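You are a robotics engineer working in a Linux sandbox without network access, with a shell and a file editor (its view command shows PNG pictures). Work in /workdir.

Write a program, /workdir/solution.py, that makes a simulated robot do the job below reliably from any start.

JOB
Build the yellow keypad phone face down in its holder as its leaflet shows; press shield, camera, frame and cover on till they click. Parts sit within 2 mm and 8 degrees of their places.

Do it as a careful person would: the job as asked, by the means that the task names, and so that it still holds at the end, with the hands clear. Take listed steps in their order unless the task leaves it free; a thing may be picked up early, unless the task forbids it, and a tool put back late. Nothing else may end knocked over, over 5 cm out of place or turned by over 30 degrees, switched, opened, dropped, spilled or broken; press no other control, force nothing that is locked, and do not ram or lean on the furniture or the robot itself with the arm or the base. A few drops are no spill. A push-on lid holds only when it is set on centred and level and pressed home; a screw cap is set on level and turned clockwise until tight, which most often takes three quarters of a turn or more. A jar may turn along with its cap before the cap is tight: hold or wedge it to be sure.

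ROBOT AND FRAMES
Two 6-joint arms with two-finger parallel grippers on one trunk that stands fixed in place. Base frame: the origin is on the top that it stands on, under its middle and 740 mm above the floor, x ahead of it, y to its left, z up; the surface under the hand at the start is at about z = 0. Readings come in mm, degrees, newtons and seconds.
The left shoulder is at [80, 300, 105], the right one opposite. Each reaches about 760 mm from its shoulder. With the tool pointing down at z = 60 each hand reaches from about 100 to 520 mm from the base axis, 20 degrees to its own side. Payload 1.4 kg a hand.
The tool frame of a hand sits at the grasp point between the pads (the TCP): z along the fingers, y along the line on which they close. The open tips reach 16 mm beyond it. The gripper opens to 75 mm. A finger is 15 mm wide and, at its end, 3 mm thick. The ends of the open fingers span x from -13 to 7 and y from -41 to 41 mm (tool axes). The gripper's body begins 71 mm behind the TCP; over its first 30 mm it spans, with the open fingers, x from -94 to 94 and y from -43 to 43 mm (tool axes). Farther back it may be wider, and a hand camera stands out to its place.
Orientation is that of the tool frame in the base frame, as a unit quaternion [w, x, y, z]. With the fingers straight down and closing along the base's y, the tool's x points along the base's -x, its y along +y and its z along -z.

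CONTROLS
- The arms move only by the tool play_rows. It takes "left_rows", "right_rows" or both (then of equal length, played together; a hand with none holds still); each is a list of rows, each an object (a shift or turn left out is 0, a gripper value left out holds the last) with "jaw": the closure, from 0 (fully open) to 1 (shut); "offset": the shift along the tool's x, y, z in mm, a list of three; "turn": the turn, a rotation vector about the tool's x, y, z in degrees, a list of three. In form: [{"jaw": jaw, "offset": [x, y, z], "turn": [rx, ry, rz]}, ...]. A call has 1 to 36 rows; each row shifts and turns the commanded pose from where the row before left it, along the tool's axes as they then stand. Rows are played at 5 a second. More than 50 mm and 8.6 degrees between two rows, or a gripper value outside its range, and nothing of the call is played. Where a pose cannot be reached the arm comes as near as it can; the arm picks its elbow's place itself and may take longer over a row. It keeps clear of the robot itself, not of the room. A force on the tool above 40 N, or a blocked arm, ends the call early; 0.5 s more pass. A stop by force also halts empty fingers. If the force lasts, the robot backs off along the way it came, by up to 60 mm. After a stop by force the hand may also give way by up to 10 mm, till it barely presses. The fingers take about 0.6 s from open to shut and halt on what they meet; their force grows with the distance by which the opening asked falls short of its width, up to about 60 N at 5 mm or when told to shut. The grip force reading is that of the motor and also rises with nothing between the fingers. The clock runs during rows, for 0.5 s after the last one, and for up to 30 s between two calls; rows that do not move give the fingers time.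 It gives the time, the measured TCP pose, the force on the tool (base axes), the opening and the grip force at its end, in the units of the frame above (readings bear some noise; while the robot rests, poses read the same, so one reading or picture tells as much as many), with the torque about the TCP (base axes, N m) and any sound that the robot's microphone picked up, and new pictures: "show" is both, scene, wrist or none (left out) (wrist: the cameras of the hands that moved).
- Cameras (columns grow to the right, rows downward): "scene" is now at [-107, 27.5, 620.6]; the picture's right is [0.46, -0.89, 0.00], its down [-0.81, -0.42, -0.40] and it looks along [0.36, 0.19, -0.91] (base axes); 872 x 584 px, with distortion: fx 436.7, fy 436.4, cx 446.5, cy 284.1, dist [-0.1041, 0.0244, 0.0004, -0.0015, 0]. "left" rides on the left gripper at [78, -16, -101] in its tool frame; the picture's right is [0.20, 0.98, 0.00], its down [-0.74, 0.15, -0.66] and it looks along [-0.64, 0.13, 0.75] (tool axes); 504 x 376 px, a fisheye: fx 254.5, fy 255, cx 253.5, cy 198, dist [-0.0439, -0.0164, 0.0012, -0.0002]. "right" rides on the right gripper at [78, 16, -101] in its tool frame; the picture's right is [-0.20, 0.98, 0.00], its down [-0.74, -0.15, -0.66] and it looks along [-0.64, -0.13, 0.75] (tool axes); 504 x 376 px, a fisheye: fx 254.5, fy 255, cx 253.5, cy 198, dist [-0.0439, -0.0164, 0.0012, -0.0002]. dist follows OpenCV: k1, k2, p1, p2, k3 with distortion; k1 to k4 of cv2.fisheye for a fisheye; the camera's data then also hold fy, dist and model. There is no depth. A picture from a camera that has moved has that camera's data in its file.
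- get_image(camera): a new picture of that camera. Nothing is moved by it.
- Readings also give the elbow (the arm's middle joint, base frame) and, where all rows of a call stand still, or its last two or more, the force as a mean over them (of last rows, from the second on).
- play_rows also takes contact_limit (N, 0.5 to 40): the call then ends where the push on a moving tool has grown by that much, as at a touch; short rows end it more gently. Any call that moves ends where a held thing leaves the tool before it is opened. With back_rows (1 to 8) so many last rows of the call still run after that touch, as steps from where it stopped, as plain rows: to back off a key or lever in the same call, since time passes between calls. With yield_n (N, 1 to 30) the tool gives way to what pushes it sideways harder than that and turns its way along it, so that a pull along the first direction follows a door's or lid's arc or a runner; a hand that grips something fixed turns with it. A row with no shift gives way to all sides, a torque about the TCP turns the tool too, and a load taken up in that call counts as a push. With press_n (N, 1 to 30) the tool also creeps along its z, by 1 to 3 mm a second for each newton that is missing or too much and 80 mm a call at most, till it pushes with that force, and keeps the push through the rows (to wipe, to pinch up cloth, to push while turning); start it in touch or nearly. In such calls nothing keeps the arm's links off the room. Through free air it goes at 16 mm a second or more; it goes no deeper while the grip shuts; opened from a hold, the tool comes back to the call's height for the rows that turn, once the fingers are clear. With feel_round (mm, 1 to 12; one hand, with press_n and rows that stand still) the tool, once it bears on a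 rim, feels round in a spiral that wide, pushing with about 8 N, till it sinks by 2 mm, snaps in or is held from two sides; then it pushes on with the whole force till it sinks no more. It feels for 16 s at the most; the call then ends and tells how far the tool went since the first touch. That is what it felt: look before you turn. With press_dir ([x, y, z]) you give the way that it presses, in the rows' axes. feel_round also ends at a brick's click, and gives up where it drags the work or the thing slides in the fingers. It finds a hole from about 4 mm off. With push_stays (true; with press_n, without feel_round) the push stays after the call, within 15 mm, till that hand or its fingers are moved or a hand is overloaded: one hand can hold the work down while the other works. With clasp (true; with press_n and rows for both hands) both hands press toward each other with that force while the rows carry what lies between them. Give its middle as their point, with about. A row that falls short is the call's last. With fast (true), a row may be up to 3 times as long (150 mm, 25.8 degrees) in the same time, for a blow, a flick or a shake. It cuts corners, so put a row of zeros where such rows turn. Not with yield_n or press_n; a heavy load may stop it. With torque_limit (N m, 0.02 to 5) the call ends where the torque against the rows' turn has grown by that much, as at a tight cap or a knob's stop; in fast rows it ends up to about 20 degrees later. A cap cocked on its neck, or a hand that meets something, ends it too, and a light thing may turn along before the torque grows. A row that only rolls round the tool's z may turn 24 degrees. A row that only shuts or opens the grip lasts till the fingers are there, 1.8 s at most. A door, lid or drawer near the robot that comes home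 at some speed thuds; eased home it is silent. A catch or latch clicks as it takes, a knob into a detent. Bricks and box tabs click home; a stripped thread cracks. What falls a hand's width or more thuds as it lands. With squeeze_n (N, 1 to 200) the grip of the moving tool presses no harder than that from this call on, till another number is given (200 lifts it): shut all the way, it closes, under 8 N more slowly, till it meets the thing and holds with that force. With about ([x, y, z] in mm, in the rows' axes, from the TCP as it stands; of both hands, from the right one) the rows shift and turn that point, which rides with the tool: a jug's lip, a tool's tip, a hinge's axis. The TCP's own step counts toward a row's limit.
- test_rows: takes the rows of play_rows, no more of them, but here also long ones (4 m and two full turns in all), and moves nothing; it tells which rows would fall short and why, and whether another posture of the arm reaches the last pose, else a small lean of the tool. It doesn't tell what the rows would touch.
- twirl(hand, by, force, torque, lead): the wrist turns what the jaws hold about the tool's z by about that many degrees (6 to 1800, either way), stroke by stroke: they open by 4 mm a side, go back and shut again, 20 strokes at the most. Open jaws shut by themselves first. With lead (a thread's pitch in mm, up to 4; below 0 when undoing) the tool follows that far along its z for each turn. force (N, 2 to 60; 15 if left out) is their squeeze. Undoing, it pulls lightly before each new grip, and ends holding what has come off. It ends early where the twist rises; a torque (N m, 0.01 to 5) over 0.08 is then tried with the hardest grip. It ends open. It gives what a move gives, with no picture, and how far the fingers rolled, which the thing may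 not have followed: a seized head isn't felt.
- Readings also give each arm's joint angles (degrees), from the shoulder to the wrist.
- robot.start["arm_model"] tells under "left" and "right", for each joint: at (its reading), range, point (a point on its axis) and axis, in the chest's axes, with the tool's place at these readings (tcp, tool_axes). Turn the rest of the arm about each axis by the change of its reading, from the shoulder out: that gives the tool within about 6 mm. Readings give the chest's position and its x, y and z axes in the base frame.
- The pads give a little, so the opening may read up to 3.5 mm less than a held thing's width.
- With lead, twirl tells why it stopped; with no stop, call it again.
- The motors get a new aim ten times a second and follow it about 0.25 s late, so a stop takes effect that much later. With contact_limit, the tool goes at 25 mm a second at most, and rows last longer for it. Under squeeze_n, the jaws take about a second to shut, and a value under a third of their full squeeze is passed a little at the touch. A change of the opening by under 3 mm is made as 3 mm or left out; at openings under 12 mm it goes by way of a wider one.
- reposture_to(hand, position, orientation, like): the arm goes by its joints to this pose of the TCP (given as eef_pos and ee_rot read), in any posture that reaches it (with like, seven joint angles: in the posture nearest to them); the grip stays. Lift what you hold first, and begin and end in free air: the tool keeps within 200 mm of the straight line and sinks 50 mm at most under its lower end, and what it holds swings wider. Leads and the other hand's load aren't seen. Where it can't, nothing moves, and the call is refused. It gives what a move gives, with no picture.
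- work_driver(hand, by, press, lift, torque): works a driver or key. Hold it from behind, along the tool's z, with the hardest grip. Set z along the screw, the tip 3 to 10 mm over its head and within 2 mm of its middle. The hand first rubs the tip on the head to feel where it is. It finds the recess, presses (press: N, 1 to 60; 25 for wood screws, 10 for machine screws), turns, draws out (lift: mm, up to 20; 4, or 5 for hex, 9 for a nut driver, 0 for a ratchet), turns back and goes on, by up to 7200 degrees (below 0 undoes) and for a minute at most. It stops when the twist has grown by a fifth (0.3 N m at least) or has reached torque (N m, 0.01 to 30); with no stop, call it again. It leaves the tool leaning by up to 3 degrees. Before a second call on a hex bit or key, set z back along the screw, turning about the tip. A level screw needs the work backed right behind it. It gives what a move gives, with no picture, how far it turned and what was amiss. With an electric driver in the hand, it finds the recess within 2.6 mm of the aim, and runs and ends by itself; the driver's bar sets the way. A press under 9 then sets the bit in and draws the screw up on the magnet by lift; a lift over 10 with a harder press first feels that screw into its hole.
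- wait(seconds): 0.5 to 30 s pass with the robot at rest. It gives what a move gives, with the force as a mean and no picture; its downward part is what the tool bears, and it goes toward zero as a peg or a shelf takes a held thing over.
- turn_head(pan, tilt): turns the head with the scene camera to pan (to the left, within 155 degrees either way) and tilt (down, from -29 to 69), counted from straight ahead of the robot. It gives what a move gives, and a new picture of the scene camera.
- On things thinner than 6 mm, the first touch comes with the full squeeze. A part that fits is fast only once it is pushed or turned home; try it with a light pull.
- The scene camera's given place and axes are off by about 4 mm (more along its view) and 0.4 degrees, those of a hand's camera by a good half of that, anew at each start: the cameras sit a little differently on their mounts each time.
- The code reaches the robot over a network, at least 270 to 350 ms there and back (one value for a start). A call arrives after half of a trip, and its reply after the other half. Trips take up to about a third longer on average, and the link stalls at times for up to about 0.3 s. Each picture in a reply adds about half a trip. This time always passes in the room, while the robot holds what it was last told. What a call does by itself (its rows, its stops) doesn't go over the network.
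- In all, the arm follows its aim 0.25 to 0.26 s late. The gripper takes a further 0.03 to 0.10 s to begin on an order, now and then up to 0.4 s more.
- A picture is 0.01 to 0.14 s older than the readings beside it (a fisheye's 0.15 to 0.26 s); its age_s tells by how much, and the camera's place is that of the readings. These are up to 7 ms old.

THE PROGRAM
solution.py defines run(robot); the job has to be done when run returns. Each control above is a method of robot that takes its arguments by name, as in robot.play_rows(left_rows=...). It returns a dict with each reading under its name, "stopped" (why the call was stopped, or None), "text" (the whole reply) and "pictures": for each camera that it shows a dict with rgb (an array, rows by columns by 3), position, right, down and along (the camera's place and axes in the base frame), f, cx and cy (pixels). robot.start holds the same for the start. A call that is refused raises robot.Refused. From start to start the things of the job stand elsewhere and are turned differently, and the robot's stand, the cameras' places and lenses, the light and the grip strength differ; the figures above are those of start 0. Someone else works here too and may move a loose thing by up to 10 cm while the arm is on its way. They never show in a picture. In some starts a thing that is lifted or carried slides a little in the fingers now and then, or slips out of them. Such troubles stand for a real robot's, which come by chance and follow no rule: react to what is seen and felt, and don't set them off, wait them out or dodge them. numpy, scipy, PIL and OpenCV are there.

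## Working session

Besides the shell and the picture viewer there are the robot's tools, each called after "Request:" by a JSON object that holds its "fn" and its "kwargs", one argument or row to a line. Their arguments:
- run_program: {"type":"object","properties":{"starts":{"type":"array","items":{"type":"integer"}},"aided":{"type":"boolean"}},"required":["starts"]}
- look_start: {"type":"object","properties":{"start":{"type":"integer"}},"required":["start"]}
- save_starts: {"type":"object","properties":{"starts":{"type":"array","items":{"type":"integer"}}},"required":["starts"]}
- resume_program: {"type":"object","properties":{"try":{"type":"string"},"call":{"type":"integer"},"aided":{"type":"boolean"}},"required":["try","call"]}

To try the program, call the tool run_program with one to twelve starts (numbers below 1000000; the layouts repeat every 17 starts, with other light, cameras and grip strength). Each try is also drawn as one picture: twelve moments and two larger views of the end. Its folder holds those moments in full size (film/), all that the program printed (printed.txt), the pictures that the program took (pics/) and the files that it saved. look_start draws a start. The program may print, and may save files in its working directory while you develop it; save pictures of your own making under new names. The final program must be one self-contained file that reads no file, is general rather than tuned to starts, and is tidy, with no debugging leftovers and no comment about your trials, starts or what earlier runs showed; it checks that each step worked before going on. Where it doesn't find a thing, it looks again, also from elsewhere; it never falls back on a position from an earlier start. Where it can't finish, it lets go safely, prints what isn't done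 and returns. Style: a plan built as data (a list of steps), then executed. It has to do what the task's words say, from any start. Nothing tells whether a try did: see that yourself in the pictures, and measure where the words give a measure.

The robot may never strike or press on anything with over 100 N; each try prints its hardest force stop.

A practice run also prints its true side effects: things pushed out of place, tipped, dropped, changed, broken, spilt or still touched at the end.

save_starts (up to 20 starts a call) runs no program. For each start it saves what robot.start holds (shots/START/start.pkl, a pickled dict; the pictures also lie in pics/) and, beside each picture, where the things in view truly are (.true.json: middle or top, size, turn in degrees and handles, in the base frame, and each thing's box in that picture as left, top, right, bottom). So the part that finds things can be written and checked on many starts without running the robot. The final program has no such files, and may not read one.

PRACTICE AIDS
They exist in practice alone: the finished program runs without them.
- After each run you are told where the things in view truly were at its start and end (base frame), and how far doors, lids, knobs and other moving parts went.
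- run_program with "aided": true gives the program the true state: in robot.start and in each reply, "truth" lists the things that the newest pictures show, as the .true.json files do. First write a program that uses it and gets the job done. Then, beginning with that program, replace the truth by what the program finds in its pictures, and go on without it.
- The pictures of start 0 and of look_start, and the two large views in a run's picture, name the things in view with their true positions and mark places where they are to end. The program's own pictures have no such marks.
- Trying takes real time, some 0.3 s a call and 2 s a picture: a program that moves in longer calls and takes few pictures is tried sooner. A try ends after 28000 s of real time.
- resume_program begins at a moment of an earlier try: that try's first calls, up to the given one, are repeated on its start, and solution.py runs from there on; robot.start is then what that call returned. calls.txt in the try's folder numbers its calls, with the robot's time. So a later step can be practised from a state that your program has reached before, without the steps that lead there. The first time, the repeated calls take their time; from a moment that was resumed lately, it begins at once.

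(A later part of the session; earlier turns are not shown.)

View /workdir/tmp/scall.png

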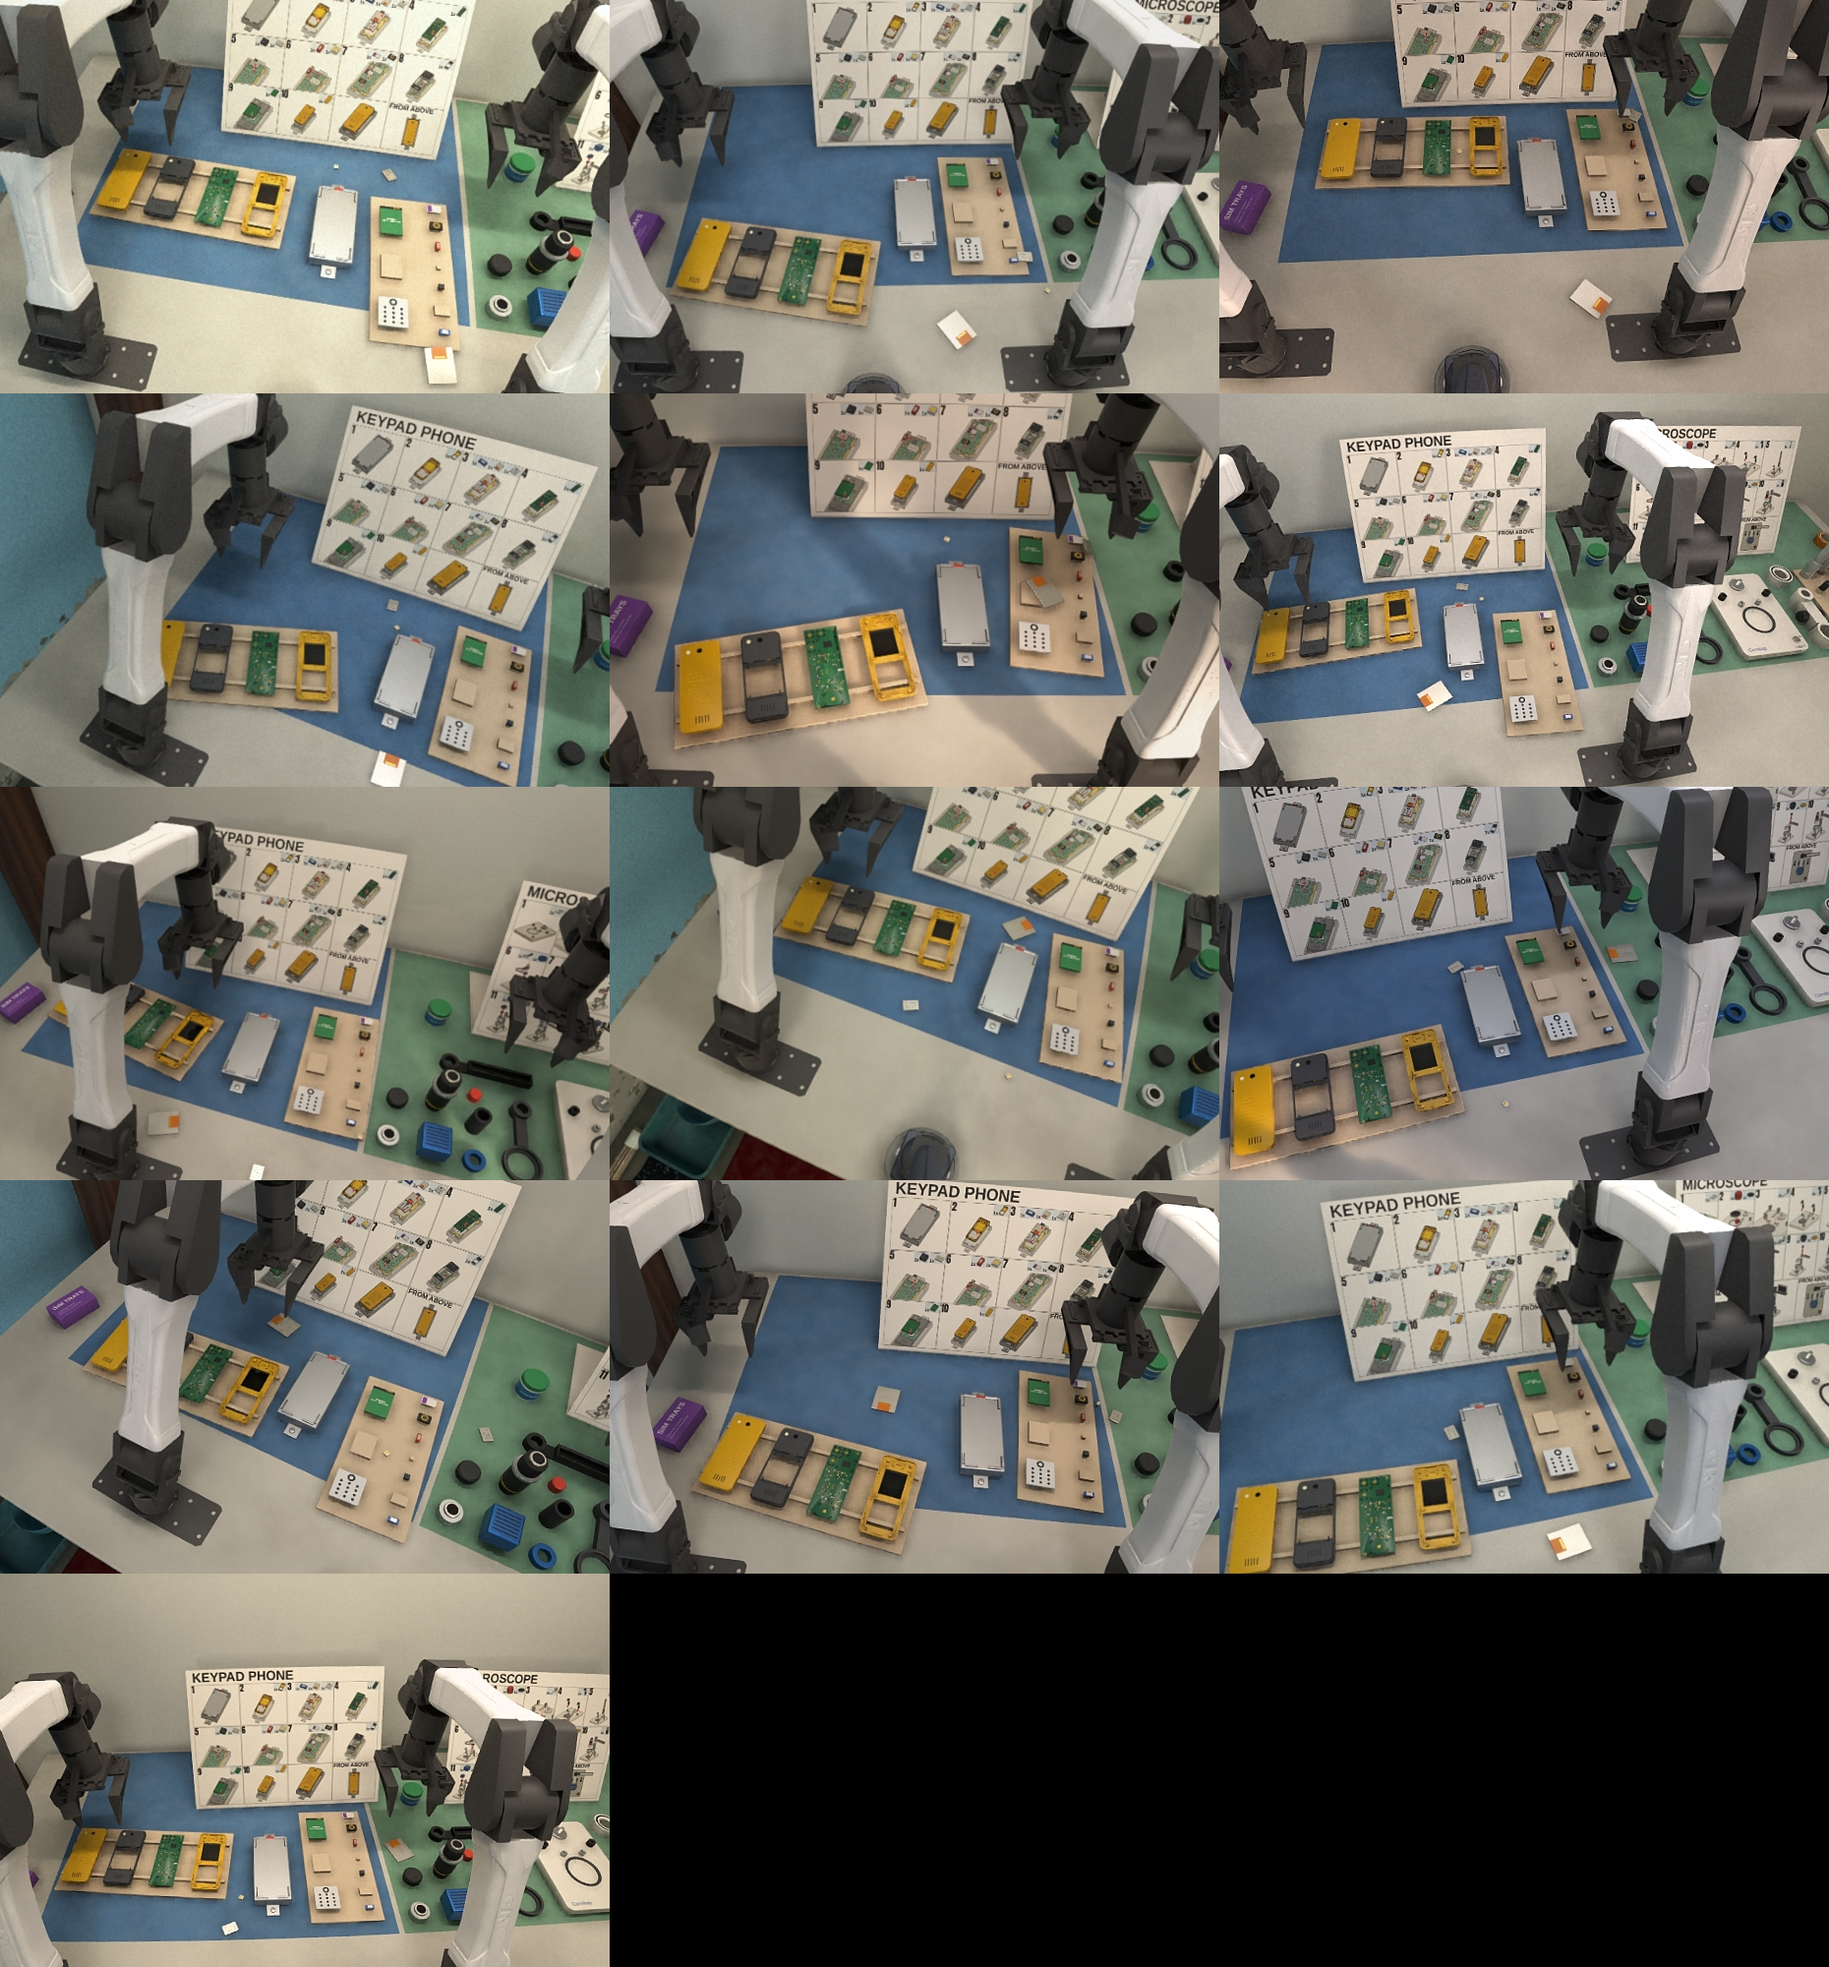

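View /workdir/tmp/leaf.png

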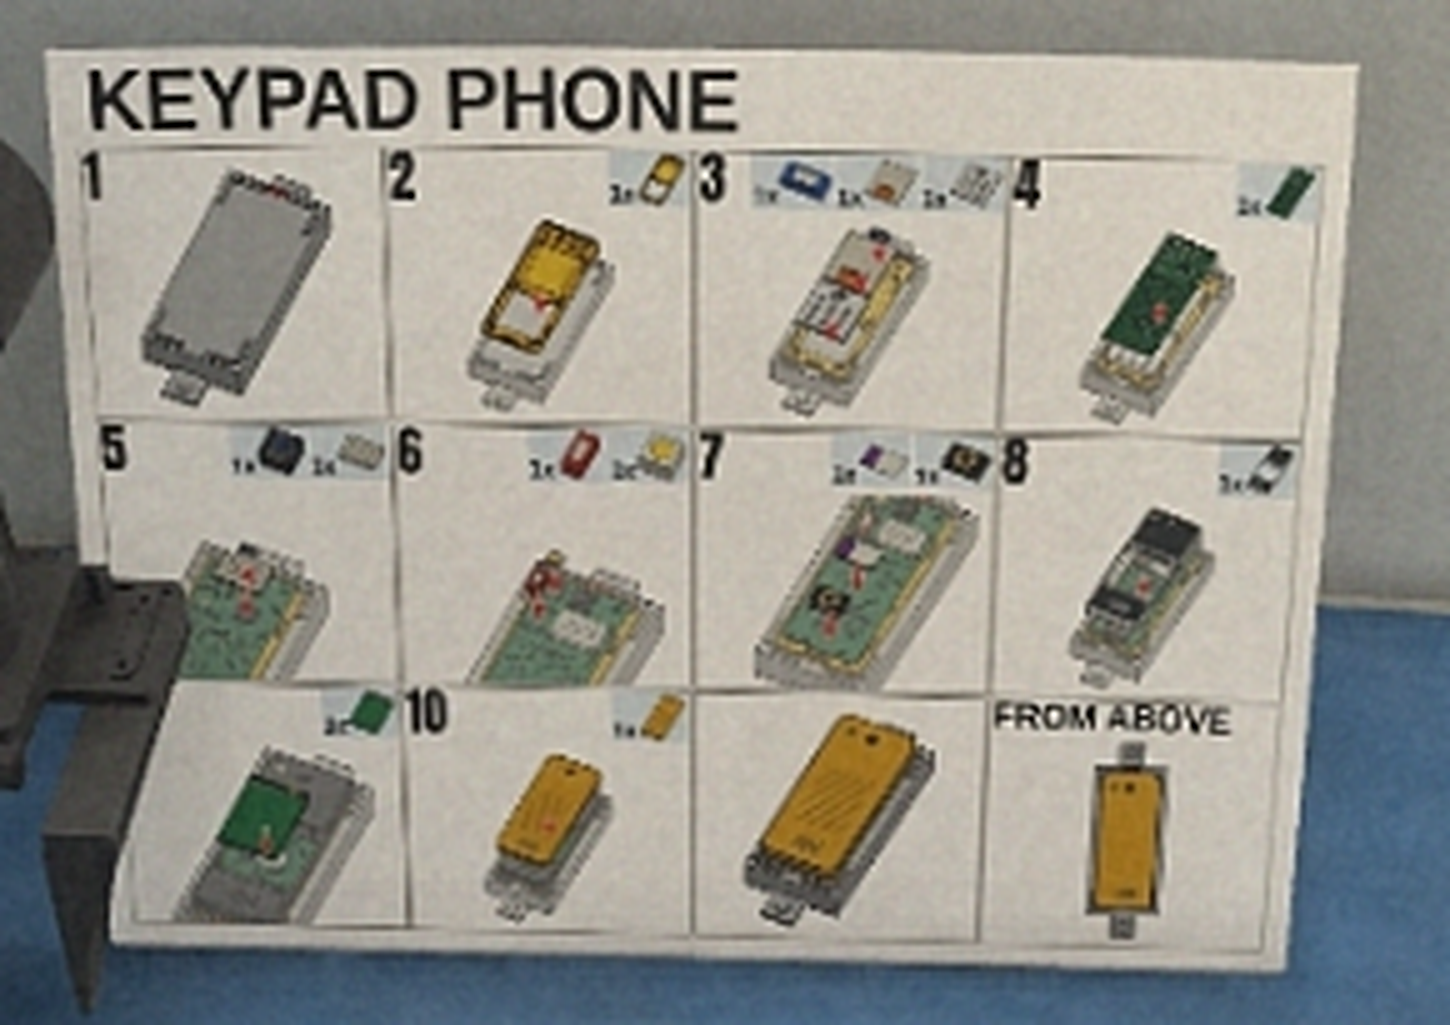

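Request:
{"fn": "look_start", "kwargs": {
  "start": 1
}}

```text
time: 0.0
left_eef_pos: [392.1, 295.0, 113.5]
left_ee_rot: [-0.018, -0.002, 1.0, -0.004]
left_contact_force: [0.4, 0.8, -0.1]
left_wrist_torque: [0.0, -0.04, -0.01]
left_width: 74.9
left_grasp_force: 0.1
left_joint angles: [0.5, 25.2, 0.0, 76.7, 80.2, 89.5, 0.7]
left_elbow: [192.2, 299.1, 343.9]
right_eef_pos: [397.2, -294.7, 118.9]
right_ee_rot: [-0.016, 0.001, 1.0, 0.004]
right_contact_force: [0.3, -0.4, -0.5]
right_wrist_torque: [0.0, -0.03, 0.02]
right_width: 74.9
right_grasp_force: 0.0
right_joint angles: [0.6, 26.3, 0.0, 73.8, 81.7, 89.5, 0.6]
right_elbow: [197.0, -299.1, 342.2]
chest position: [0.1, 0.1, 105.0]
chest axes: [[1.0, 0.0, 0.0], [0.0, 1.0, 0.0], [0.0, 0.0, 1.0]]
head pan, tilt: [5.1, 50.8]
pictures: runs/002_start1/pics/000_scene.png, runs/002_start1/pics/000_right.png, runs/002_start1/pics/000_left.png
```

```bash
cd /workdir; mkdir -p dev; cat > dev/base.py <<'E'
import numpy as np, pickle, time
from scipy.spatial.transform import Rotation as Rot

def quat_R(q):
    return Rot.from_quat([q[1], q[2], q[3], q[0]]).as_matrix()
def R_quat(R):
    x,y,z,w = Rot.from_matrix(R).as_quat(); return [w,x,y,z]
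DOWN = np.diag([-1.,1.,-1.])
def Rz(a): return Rot.from_euler('z',a,degrees=True).as_matrix()
def Ry(a): return Rot.from_euler('y',a,degrees=True).as_matrix()
def Rx(a): return Rot.from_euler('x',a,degrees=True).as_matrix()

class Arm:
    def __init__(s, robot, side, log):
        s.r=robot; s.side=side; s.log=log; s.last=robot.start
        s.cp=np.array(robot.start[side+'_eef_pos']); s.cR=quat_R(robot.start[side+'_ee_rot'])
    @property
    def p(s): return np.array(s.last[s.side+'_eef_pos'])
    @property
    def R(s): return quat_R(s.last[s.side+'_ee_rot'])
    def rows(s,p,R,step=40,dstep=8,n=None):
        p=np.array(p,float)
        rv=Rot.from_matrix(s.cR.T@R).as_rotvec(degrees=True)
        n=n or max(1,int(np.ceil(max(np.linalg.norm(p-s.cp)/step,np.linalg.norm(rv)/dstep))))
        rows=[];Rc=s.cR
        for i in range(n):
            rows.append({'offset':(Rc.T@(p-s.cp)/n).tolist(),'turn':(rv/n).tolist()})
            Rc=Rc@Rot.from_rotvec(rv/n,degrees=True).as_matrix()
        return rows
    def play(s,rows,tag='',**kw):
        o=s.r.play_rows(**{s.side+'_rows':rows},**kw); s.last=o
        s.log.append((tag,s.side,s.cp.copy(),s.cR.copy(),o))
        return o
    def go(s,p,R,tag='',jaw=None,hold=1,step=40,**kw):
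        rows=s.rows(p,R,step=step)+[{'offset':[0,0,0]}]*hold
        if jaw is not None: rows[0]=dict(rows[0],jaw=jaw)
        s.cp=np.array(p,float); s.cR=R
        o=s.play(rows,tag,**kw)
        print(tag,'cmd',np.round(p,1),'err',np.round(s.p-s.cp,1),'rot',np.round(Rot.from_matrix(s.R@R.T).as_rotvec(degrees=True),1),'F',o[s.side+'_contact_force'],'t',o['time'],o['stopped'])
        return o
E
cat dev/base.py > solution.py; cat >> solution.py <<'E'

def run(robot):
    log=[]
    print(robot.start.keys())
    print(robot.start.get('truth'))
    L=Arm(robot,'left',log); Rr=Arm(robot,'right',log)
    # camera looking straight down: tool pitched by 40 degrees
    for i,(p,pitch) in enumerate([([387,94,120],0),([400,94,80],0),([420,94,60],0),([420,180,60],0),([410,265,60],0),([400,351,60],0),([400,200,120],0)]):
        o=L.go(p,Ry(pitch)@DOWN,'L%d'%i,show='wrist')
        if i==0: print(o['text']); print(o.keys())
    for i,(p,pitch) in enumerate([([380,-200,100],0),([390,-190,60],0),([300,-190,60],0),([210,-190,60],0),([330,-30,80],0),([400,-30,70],0),([470,-30,70],0),([400,-200,120],0)]):
        o=Rr.go(p,Ry(pitch)@DOWN,'R%d'%i,show='wrist')
    o=robot.turn_head(pan=0,tilt=45)
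    pickle.dump(log,open('log.pkl','wb'))
E
```

```text
(no output)
```

View /workdir/runs/002_start1/pics/000_scene.png

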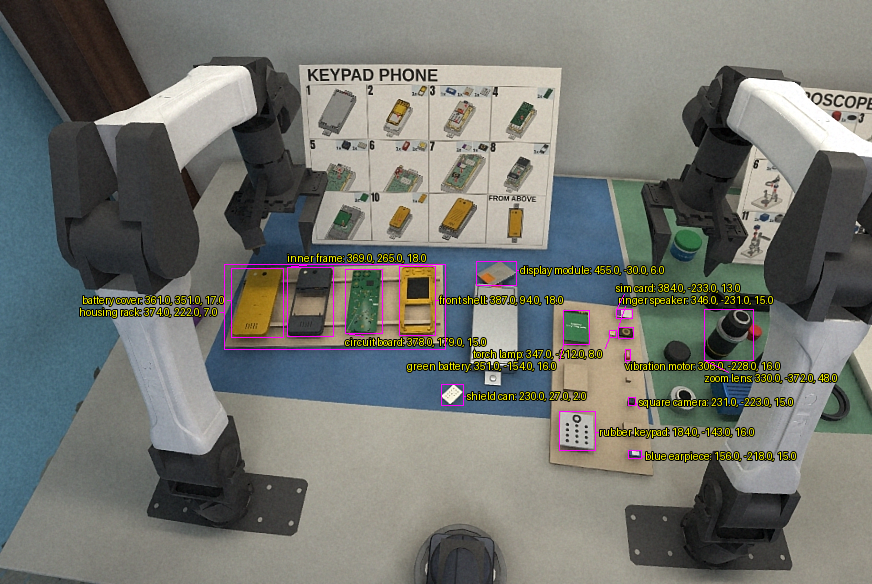

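Request:
{"fn": "run_program", "kwargs": {
  "starts": [1],
  "aided": true
}}

```text
start 1: the program ran to its end; ended at 29 s after 16 calls; force stops 0; side effects: none; picture: runs/003_start1/film.png
truly, at the start (base frame, mm): front shell middle [387.0, 94.0, 18.0], turned -84.0 degrees; rubber keypad middle [184.0, -143.0, 16.0], turned -94.0 degrees; display module middle [455.0, -30.0, 6.0], turned -140.0 degrees; blue earpiece middle [156.0, -218.0, 15.0], turned -94.0 degrees; circuit board middle [378.0, 179.0, 15.0], turned -84.0 degrees; torch lamp middle [347.0, -212.0, 8.0], turned -12.0 degrees; vibration motor middle [306.0, -228.0, 16.0], turned -94.0 degrees; ringer speaker middle [346.0, -231.0, 15.0], turned -94.0 degrees; sim card middle [384.0, -233.0, 13.0], turned -94.0 degrees; green battery middle [351.0, -154.0, 16.0], turned -94.0 degrees; shield can middle [230.0, 27.0, 2.0], turned 141.0 degrees; square camera middle [231.0, -223.0, 15.0], turned -94.0 degrees; inner frame middle [369.0, 265.0, 18.0], turned -84.0 degrees; battery cover middle [361.0, 351.0, 17.0], turned -84.0 degrees; zoom lens middle [330.0, -372.0, 48.0], turned -90.0 degrees; housing rack middle [374.0, 222.0, 7.0], turned -84.0 degrees
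truly, at the end (base frame, mm): front shell middle [387.0, 94.0, 18.0], turned -84.0 degrees; rubber keypad middle [184.0, -143.0, 16.0], turned -94.0 degrees; display module middle [455.0, -30.0, 6.0], turned -140.0 degrees; blue earpiece middle [156.0, -218.0, 15.0], turned -94.0 degrees; circuit board middle [378.0, 179.0, 15.0], turned -84.0 degrees; torch lamp middle [347.0, -212.0, 8.0], turned -12.0 degrees; vibration motor middle [306.0, -228.0, 16.0], turned -94.0 degrees; ringer speaker middle [346.0, -231.0, 15.0], turned -94.0 degrees; sim card middle [384.0, -233.0, 13.0], turned -94.0 degrees; green battery middle [351.0, -154.0, 16.0], turned -94.0 degrees; shield can middle [230.0, 27.0, 2.0], turned 141.0 degrees; square camera middle [231.0, -223.0, 15.0], turned -94.0 degrees; inner frame middle [369.0, 265.0, 18.0], turned -84.0 degrees; battery cover middle [361.0, 351.0, 17.0], turned -84.0 degrees; housing rack middle [374.0, 222.0, 7.0], turned -84.0 degrees; small parts rack middle [271.0, -184.0, 7.0], turned -94.0 degrees
ot: [-0.001, 0.003, 1.0, -0.006]
left_contact_force: [-3.2, 1.7, -2.8]
left_wrist_torque: [-0.06, -0.05, -0.03]
left_width: 74.9
left_grasp_force: 0.2
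left_joint angles: [28.4, 35.5, 0.0, 58.3, 86.0, 89.3, 28.1]
left_elbow: [211.7, 217.1, 319.9]
right_eef_pos: [397.1, -294.1, 119.1]
right_ee_rot: [-0.016, 0.0, 1.0, 0.004]
right_contact_force: [-1.4, 0.7, -0.6]
right_wrist_torque: [-0.01, -0.02, 0.03]
right_width: 74.9
right_grasp_force: 0.0
right_joint angles: [0.7, 26.3, 0.0, 73.8, 81.7, 89.5, 0.7]
right_elbow: [197.0, -298.0, 341.9]
left joints allow a turn about the tool's z of: [150.0, -90.0]
chest position: [0.1, 0.1, 105.0]
chest axes: [[1.0, 0.0, 0.0], [0.0, 1.0, 0.0], [0.0, 0.0, 1.0]]
head pan, tilt: [5.1, 50.8]
dict_keys(['stopped', 'text', 'time', 'left_eef_pos', 'left_ee_rot', 'left_contact_force', 'left_wrist_torque', 'left_width', 'left_grasp_force', 'left_joint angles', 'left_elbow', 'right_eef_pos', 'right_ee_rot', 'right_contact_force', 'right_wrist_torque', 'right_width', 'right_grasp_force', 'right_joint angles', 'right_elbow', "left joints allow a turn about the tool's z of", 'chest position', 'chest axes', 'head pan, tilt', 'truth', 'pictures'])
L1 cmd [400  94  80] err [-1.2 -1.4  7.1] rot [-0.9 -0.2 -0.1] F [-0.2, -0.4, 1.5] t 3.6 None
L2 cmd [420  94  60] err [-4.  -0.8  1.9] rot [-0.5  0.5  0.1] F [1.8, -1.7, 1.2] t 5.0 None
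L3 cmd [420 180  60] err [-1.8 -0.3 -2.7] rot [-0.2  0.9  0.3] F [3.2, -1.5, 0.2] t 6.8 None
L4 cmd [410 265  60] err [ 0.3 -1.6 -2.9] rot [-0.3  0.8  0.2] F [2.0, -1.3, 0.8] t 8.6 None
L5 cmd [400 351  60] err [ 1.4 -1.2 -4.2] rot [-0.3  0.8  0.3] F [2.7, -0.8, 0.8] t 10.5 None
L6 cmd [400 200 120] err [-0.3  2.1  3.6] rot [-0.5 -0.2 -0.2] F [-3.3, 1.9, -1.6] t 12.7 None
R0 cmd [ 380 -200  100] err [-0.6 -0.9 -1.5] rot [0.3 0.8 0.3] F [3.7, 1.0, 0.5] t 14.5 None
R1 cmd [ 390 -190   60] err [ 0.9 -0.4  6.7] rot [ 0.7 -0.6  0.1] F [2.7, 0.4, 1.7] t 16.0 None
R2 cmd [ 300 -190   60] err [0.3 0.7 0.8] rot [0.3 0.7 0.2] F [2.3, 0.0, -0.2] t 17.8 None
R3 cmd [ 210 -190   60] err [1.9 1.5 0.9] rot [0.5 0.5 0.1] F [1.9, 1.0, 0.7] t 19.6 None
R4 cmd [330 -30  80] err [-2.2 -2.2  3. ] rot [0.9 0.1 0.2] F [-4.1, -3.8, -1.5] t 21.9 None
R5 cmd [400 -30  70] err [-1.8  2.6  3.9] rot [ 1.  -0.3 -0.1] F [-4.3, -2.4, -1.5] t 23.5 None
R6 cmd [470 -30  70] err [-53.    4.2  -0.2] rot [ 1.  -0.3 -0.2] F [4.6, 2.7, 1.2] t 24.8 None
R7 cmd [ 400 -200  120] err [-53.5   3.6  -3.8] rot [ 0.3  0.2 -0.3] F [3.2, 1.3, 1.2] t 27.0 None
```

```bash
cd /workdir; ls runs/003_start1 runs/003_start1/pics | head -80; cat runs/003_start1/calls.txt | head -30; head -c 3000 runs/003_start1/printed.txt | tail -c 1500
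```

```text
runs/003_start1:
calls.txt
film
film.png
log.pkl
pics
printed.txt
solution.py

runs/003_start1/pics:
000_left.json
000_left.png
000_right.json
000_right.png
000_scene.json
000_scene.png
001_left.json
001_left.png
002_left.json
002_left.png
003_left.json
003_left.png
005_left.json
005_left.png
006_left.json
006_left.png
007_left.json
007_left.png
009_left.json
009_left.png
010_right.json
010_right.png
011_right.json
011_right.png
013_right.json
013_right.png
014_right.json
014_right.png
015_right.json
015_right.png
017_right.json
017_right.png
018_right.json
018_right.png
019_right.json
019_right.png
021_scene.json
021_scene.png
1 2.1 s play_rows
2 3.6 s play_rows
3 5.0 s play_rows
4 6.8 s play_rows
5 8.6 s play_rows
6 10.5 s play_rows
7 12.7 s play_rows
8 14.5 s play_rows
9 16.0 s play_rows
10 17.8 s play_rows
11 19.6 s play_rows
12 21.9 s play_rows
13 23.5 s play_rows
14 24.8 s play_rows
15 27.0 s play_rows
16 28.5 s turn_head
'foot_top_z': [13.0, 18.0]}, {'name': 'sim card', 'centre': [384.0, -233.0, 13.0], 'size': [25.0, 15.0, 1.0], 'yaw': -94.0, 'tilt': 0, 'foot_top_z': [13.0, 14.0]}, {'name': 'green battery', 'centre': [351.0, -154.0, 16.0], 'size': [38.0, 56.0, 5.0], 'yaw': -94.0, 'tilt': 0, 'foot_top_z': [13.0, 18.0]}, {'name': 'shield can', 'centre': [230.0, 27.0, 2.0], 'size': [26.0, 18.0, 4.0], 'yaw': 141.0, 'tilt': 0, 'foot_top_z': [0.0, 4.0]}, {'name': 'square camera', 'centre': [231.0, -223.0, 15.0], 'size': [9.0, 9.0, 4.0], 'yaw': -94.0, 'tilt': 0, 'foot_top_z': [13.0, 17.0]}, {'name': 'inner frame', 'centre': [369.0, 265.0, 18.0], 'size': [56.0, 134.0, 9.0], 'yaw': -84.0, 'tilt': 0, 'foot_top_z': [13.0, 22.0]}, {'name': 'battery cover', 'centre': [361.0, 351.0, 17.0], 'size': [56.0, 134.0, 7.0], 'yaw': -84.0, 'tilt': 0, 'foot_top_z': [13.0, 20.0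]}, {'name': 'zoom lens', 'centre': [330.0, -372.0, 48.0], 'size': [44.0, 44.0, 95.0], 'yaw': -90.0, 'tilt': 0, 'foot_top_z': [0.0, 95.0]}, {'name': 'housing rack', 'centre': [374.0, 222.0, 7.0], 'size': [340.0, 160.0, 13.0], 'yaw': -84.0, 'tilt': 0, 'foot_top_z': [0.0, 13.0]}]
L0 cmd [387  94 120] err [-0.1  3.1  3.2] rot [-0.7  0.1 -0.3] F [-3.2, 1.7, -2.8] t 2.1 None
time: 2.1
left_eef_pos: [386.9, 97.1, 123.2]
left_ee_rot: [-0.001, 0.003, 1.0, -0.006]
left_contact_force: [-3.2, 1.7, -2.8]
left_wrist_torque: [-0.06, -0.05, -0.03]
left_width: 74.9
left_grasp_force: 0.2
left_joint angles: [28.4, 35.5, 0.0, 58.3, 86.0, 89.3, 28.1]
left_elbow: [
```

View /workdir/runs/003_start1/film.png

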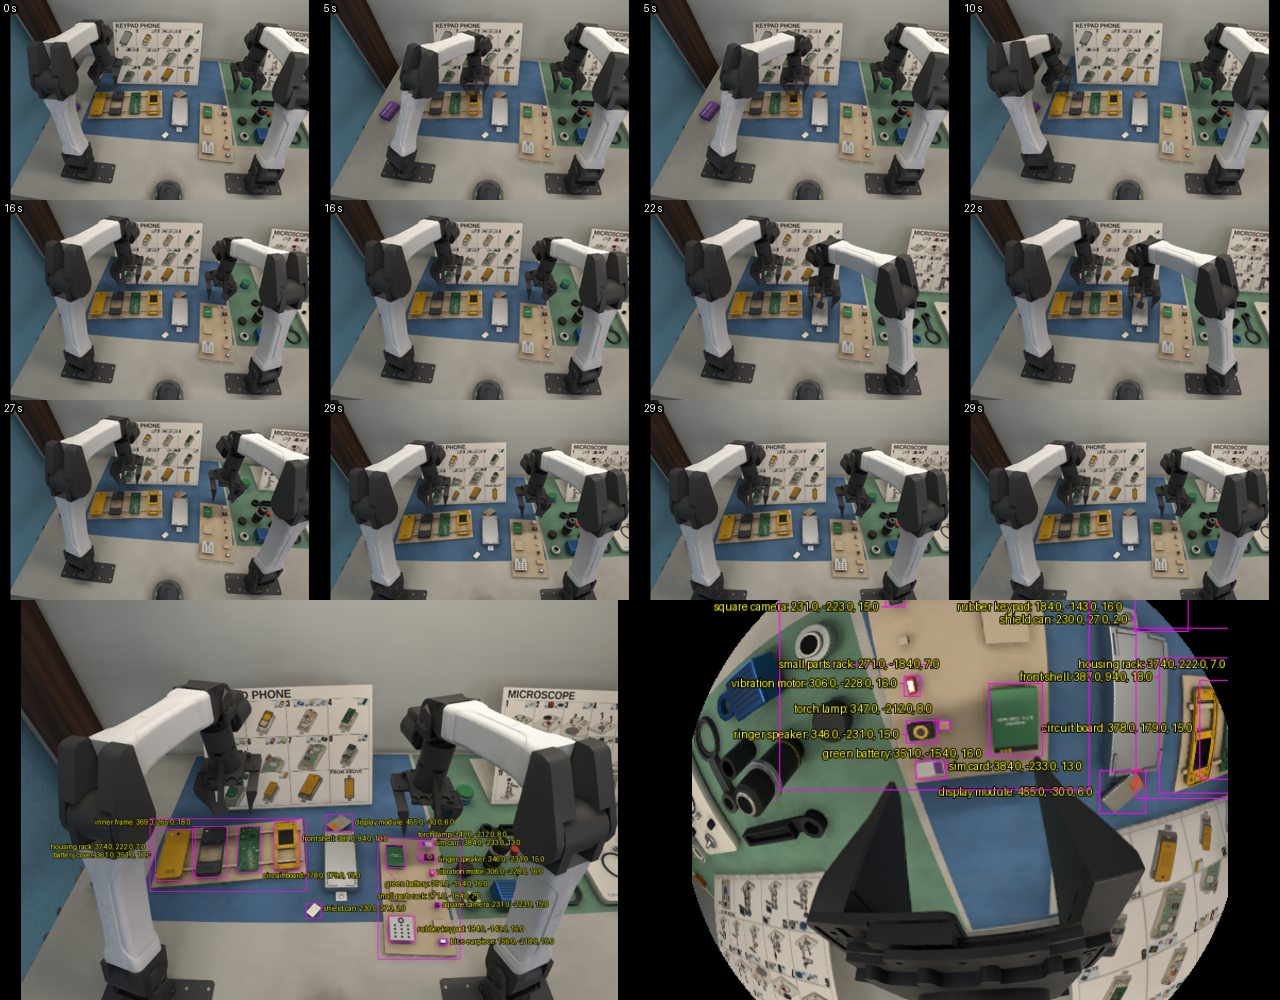

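```bash
cd /workdir; cat > dev/mont.py <<'E'
import sys,glob
from PIL import Image, ImageDraw
def mont(files,out,cols=3,scale=1.0,crop=None,rot=False):
    ims=[]
    for f in files:
        im=Image.open(f).convert('RGB')
        if crop: im=im.crop(crop)
        if rot: im=im.rotate(180)
        im=im.resize((int(im.width*scale),int(im.height*scale)),Image.LANCZOS)
        ImageDraw.Draw(im).text((3,3),f.split('/')[-1],fill=(255,0,255))
        ims.append(im)
    w=max(i.width for i in ims);h=max(i.height for i in ims)
    W=Image.new('RGB',(w*cols,h*((len(ims)+cols-1)//cols)))
    for j,im in enumerate(ims): W.paste(im,((j%cols)*w,(j//cols)*h))
    W.save(out)
if __name__=='__main__':
    mont(sys.argv[4:],sys.argv[1],int(sys.argv[2]),float(sys.argv[3]))
E
cd runs/003_start1/pics; python3 /workdir/dev/mont.py /workdir/tmp/a.png 3 1.3 002_left.png 003_left.png 005_left.png 006_left.png 007_left.png 011_right.png 013_right.png 014_right.png 017_right.png
```

```text
(no output)
```

View /workdir/tmp/a.png

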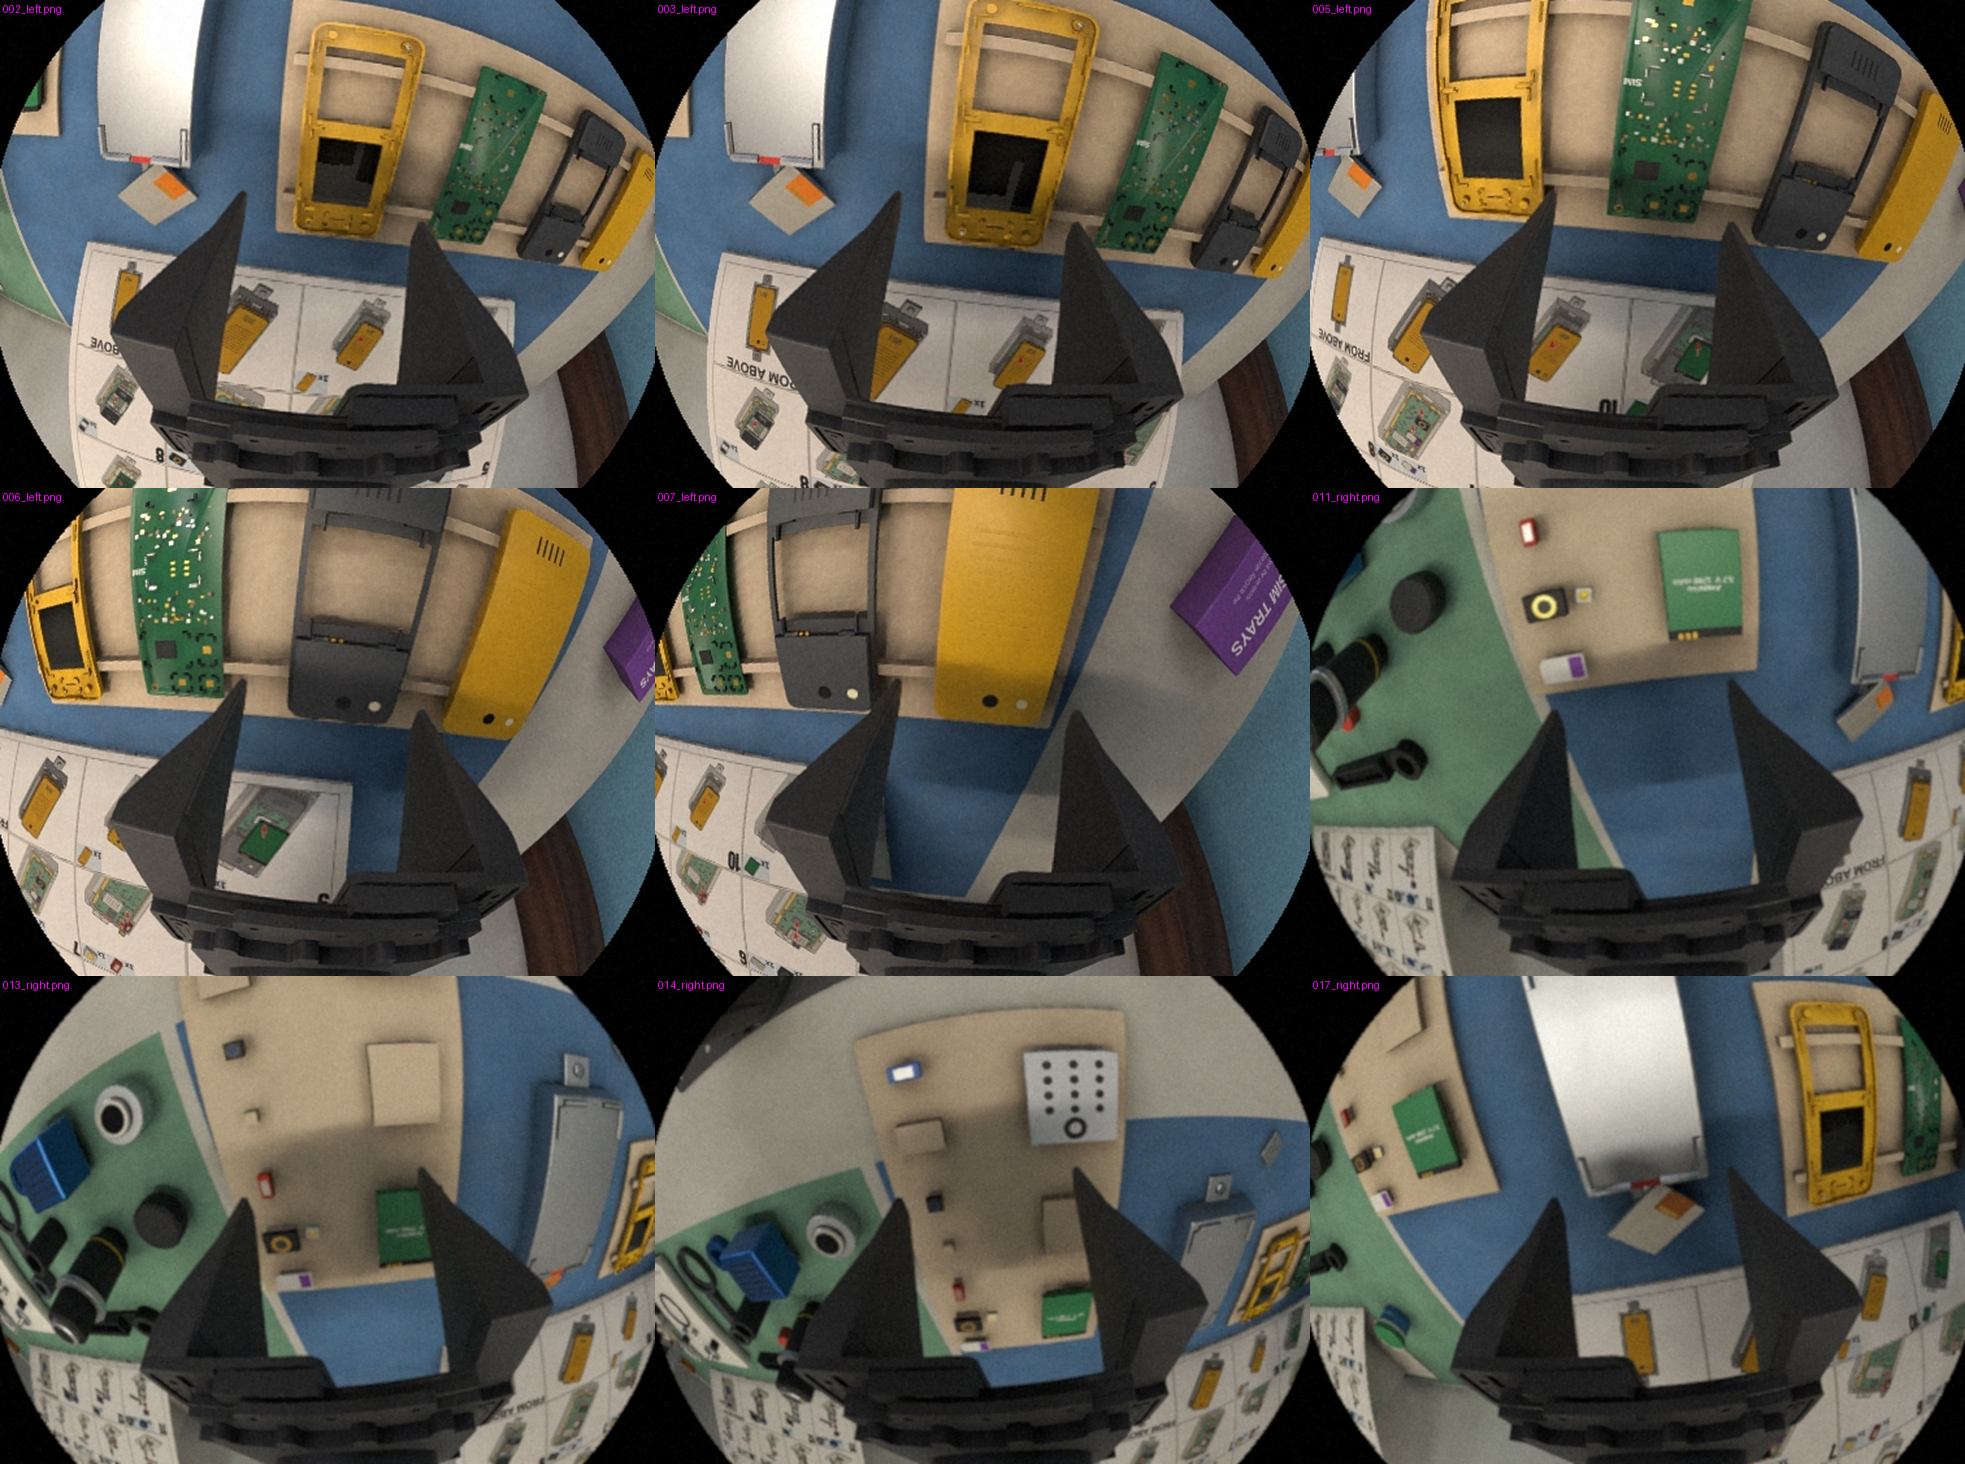

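```bash
cd /workdir; cat > dev/kin.py <<'E'
import numpy as np, pickle
from scipy.spatial.transform import Rotation as Rot
from base import *
class Kin:
    def __init__(s,start,side):
        m=start['arm_model'][side]; idx=[0,1,3,4,5,6]; s.idx=idx
        ch=np.array(start['chest position'])
        s.at=np.array(m['at'])[idx]; s.rng=np.array(m['range'])[idx]
        s.pt=np.array(m['point'])[idx]+ch; s.ax=np.array(m['axis'])[idx]; s.ax/=np.linalg.norm(s.ax,axis=1)[:,None]
        s.tcp=np.array(m['tcp'])+ch; u,_,vt=np.linalg.svd(np.array(m['tool_axes']).T); s.R0=u@vt
    def fk(s,q,jac=False):
        R=np.eye(3);t=np.zeros(3);A=[];P=[]
        for i in range(6):
            a=R@s.ax[i];p=R@s.pt[i]+t;A.append(a);P.append(p)
            Ri=Rot.from_rotvec(a*np.radians(q[i]-s.at[i])).as_matrix()
            R=Ri@R;t=Ri@(t-p)+p
        p=R@s.tcp+t
        if jac:
            J=np.array([np.r_[np.cross(a,p-pp)*np.pi/180,a] for a,pp in zip(A,P)]).T
            return p,R@s.R0,J
        return p,R@s.R0
    def ik(s,p,R,q=None):
        q=s.at.copy() if q is None else np.array(q,float)
        W=np.array([1,1,1,3,3,3.])
        for _ in range(60):
            pp,RR,J=s.fk(q,True)
            e=np.r_[p-pp,Rot.from_matrix(R@RR.T).as_rotvec(degrees=True)]
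            if np.abs(e).max()<0.01: break
            Jw=J*W[:,None]
            d=np.linalg.solve(Jw.T@Jw+0.02*np.eye(6),Jw.T@(e*W))
            q=q+d*min(1,20/np.abs(d).max())
        return q,np.abs(e).max()
E
cd dev; python3 - <<'E'
from kin import *
log=pickle.load(open('../runs/003_start1/log.pkl','rb'))
st=pickle.load(open('../shots/1/start.pkl','rb'))
K={s:Kin(st,s) for s in ('left','right')}
for tag,side,cp,cR,o in log:
    q=np.array(o[side+'_joint angles'])[[0,1,3,4,5,6]]
    p,R=K[side].fk(q)
    qc,e=K[side].ik(cp,cR,q)
    print(tag,q,np.round(p-o[side+'_eef_pos'],1),np.round(Rot.from_matrix(R@quat_R(o[side+'_ee_rot']).T).as_rotvec(degrees=True),2),'q-qc',np.round(q-qc,2))
print(log[13][4]['text'][:600])
k=K['left']
for z in (15,35,60,100,150):
  for tilt in (0,10,20,30):
    ok=[]
    q=None
    for r in range(100,760,10):
        q,e=k.ik(np.array([60+r,300,z]),Ry(-tilt)@DOWN,None)
        if e<0.1 and np.all(q>k.rng[:,0]) and np.all(q<k.rng[:,1]): ok.append(r)
    print(z,tilt,min(ok),max(ok))
E
cd ..; python3 dev/mont.py tmp/a.png 6 0.65 shots/{0..16}/pics/000_left.png shots/{0..12}/pics/000_right.png
```

```text
L0 [28.4 35.5 58.3 86.  89.3 28.1] [-0.   0.4  0.2] [-0.02  0.04  0.04] q-qc [-0.65 -0.59  0.2   0.2  -0.7  -0.95]
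L1 [28.2 37.6 63.1 78.7 89.3 28.1] [ 0.1 -0.   0.1] [0.02 0.03 0.01] q-qc [-0.02 -0.68 -0.56  0.64 -0.7  -0.12]
L2 [27.1 42.6 60.5 77.  89.4 27.2] [0.4 0.  0.4] [-0.03 -0.09 -0.01] q-qc [ 0.07 -0.73  0.81  0.03 -0.6   0.17]
L3 [16.4 35.2 74.1 71.6 89.5 16.7] [-0.1  0.3 -0.4] [ 0.01  0.09 -0.04] q-qc [-0.15  0.56 -0.01  0.36 -0.5   0.15]
L4 [ 5.2 29.4 83.1 68.2 89.6  5.4] [ 0.  -0.5 -0.1] [ 0.01 -0.06 -0.03] q-qc [ 0.11  0.92 -0.56  0.35 -0.4   0.31]
L5 [-7.5 27.9 85.6 67.3 89.8 -7.2] [0.2 0.2 0.2] [ 0.05 -0.03 -0.04] q-qc [ 0.06  1.27 -0.83  0.36 -0.2   0.36]
L6 [14.2 27.9 70.  81.7 89.5 13.9] [ 0.1 -0.4  0. ] [-0.12 -0.03 -0.07] q-qc [-0.41 -0.49 -0.14  0.23 -0.5  -0.71]
R0 [15.1 24.1 81.5 75.2 89.5 14.8] [-0.1  0.3 -0.2] [-0.07  0.1  -0.05] q-qc [-0.25  0.61 -0.33  0.51 -0.5  -0.55]
R1 [16.1 26.4 85.2 67.7 89.5 16. ] [-0.3  0.  -0.3] [-0.01  0.04 -0.01] q-qc [-0.28 -0.78 -0.4   0.48 -0.5  -0.37]
R2 [ 21.    9.5 109.2  61.8  89.4  20.8] [ 0.1  0.2 -0.2] [ 0.04 -0.01 -0.03] q-qc [-0.16  0.59 -0.71  0.62 -0.6  -0.36]
R3 [ 29.2  -8.1 127.   61.4  89.3  29. ] [-0.4 -0.  -0.2] [0.01 0.14 0.08] q-qc [-0.35  0.76 -0.68  0.22 -0.7  -0.55]
R4 [40.4 31.3 74.2 74.1 89.3 40.2] [-0.   0.  -0.2] [-0.12  0.03 -0.03] q-qc [-0.29 -1.19  1.26 -0.46 -0.7  -0.49]
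R5 [35.3 47.9 48.4 82.8 89.4 35.4] [0.3 0.5 0.3] [-0.02 -0.04  0.02] q-qc [ 0.19 -1.02  0.8  -0.68 -0.6   0.29]
R6 [34.1 54.5 37.3 87.3 89.4 34.3] [ 0.2 -0.3  0.2] [-0.03 -0.06  0.03] q-qc [  3.42 -20.87  40.   -17.06  -0.48   3.33]
R7 [17.2 16.3 87.9 75.9 89.6 17.5] [-0.3  0.1  0.1] [ 0.01 -0.02  0.04] q-qc [  2.62 -12.08  17.75  -5.57  -0.4    2.92]
time: 24.8
left_eef_pos: [400.0, 201.8, 123.8]
left_ee_rot: [0.003, 0.003, 1.0, -0.004]
left_contact_force: [-2.1, 1.3, -0.6]
left_wrist_torque: [-0.01, -0.03, -0.07]
left_width: 74.9
left_grasp_force: 0.1
left_joint angles: [14.2, 28.0, 0.0, 69.9, 81.7, 89.5, 13.9]
left_elbow: [199.0, 264.9, 337.9]
right_eef_pos: [417.0, -25.8, 69.8]
right_ee_rot: [0.003, 0.002, 1.0, 0.009]
right_contact_force: [4.6, 2.7, 1.2]
right_wrist_torque: [0.03, 0.02, -0.05]
right_width: 74.9
right_grasp_force: 0.1
right_joint angles: [34.1, 54.5, 0.0, 37.3, 87.3, 89.4, 34.3]
right_elbow: [255.0, -168.0, 257.8]
right 
15 0 100 460
15 10 100 510
15 20 100 550
15 30 100 590
35 0 100 450
35 10 100 500
35 20 100 540
35 30 100 590
60 0 100 440
60 10 100 490
60 20 100 530
60 30 100 580
100 0 100 410
100 10 100 470
100 20 100 520
100 30 100 560
150 0 110 340
150 10 100 430
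150 20 100 490
150 30 100 530
```

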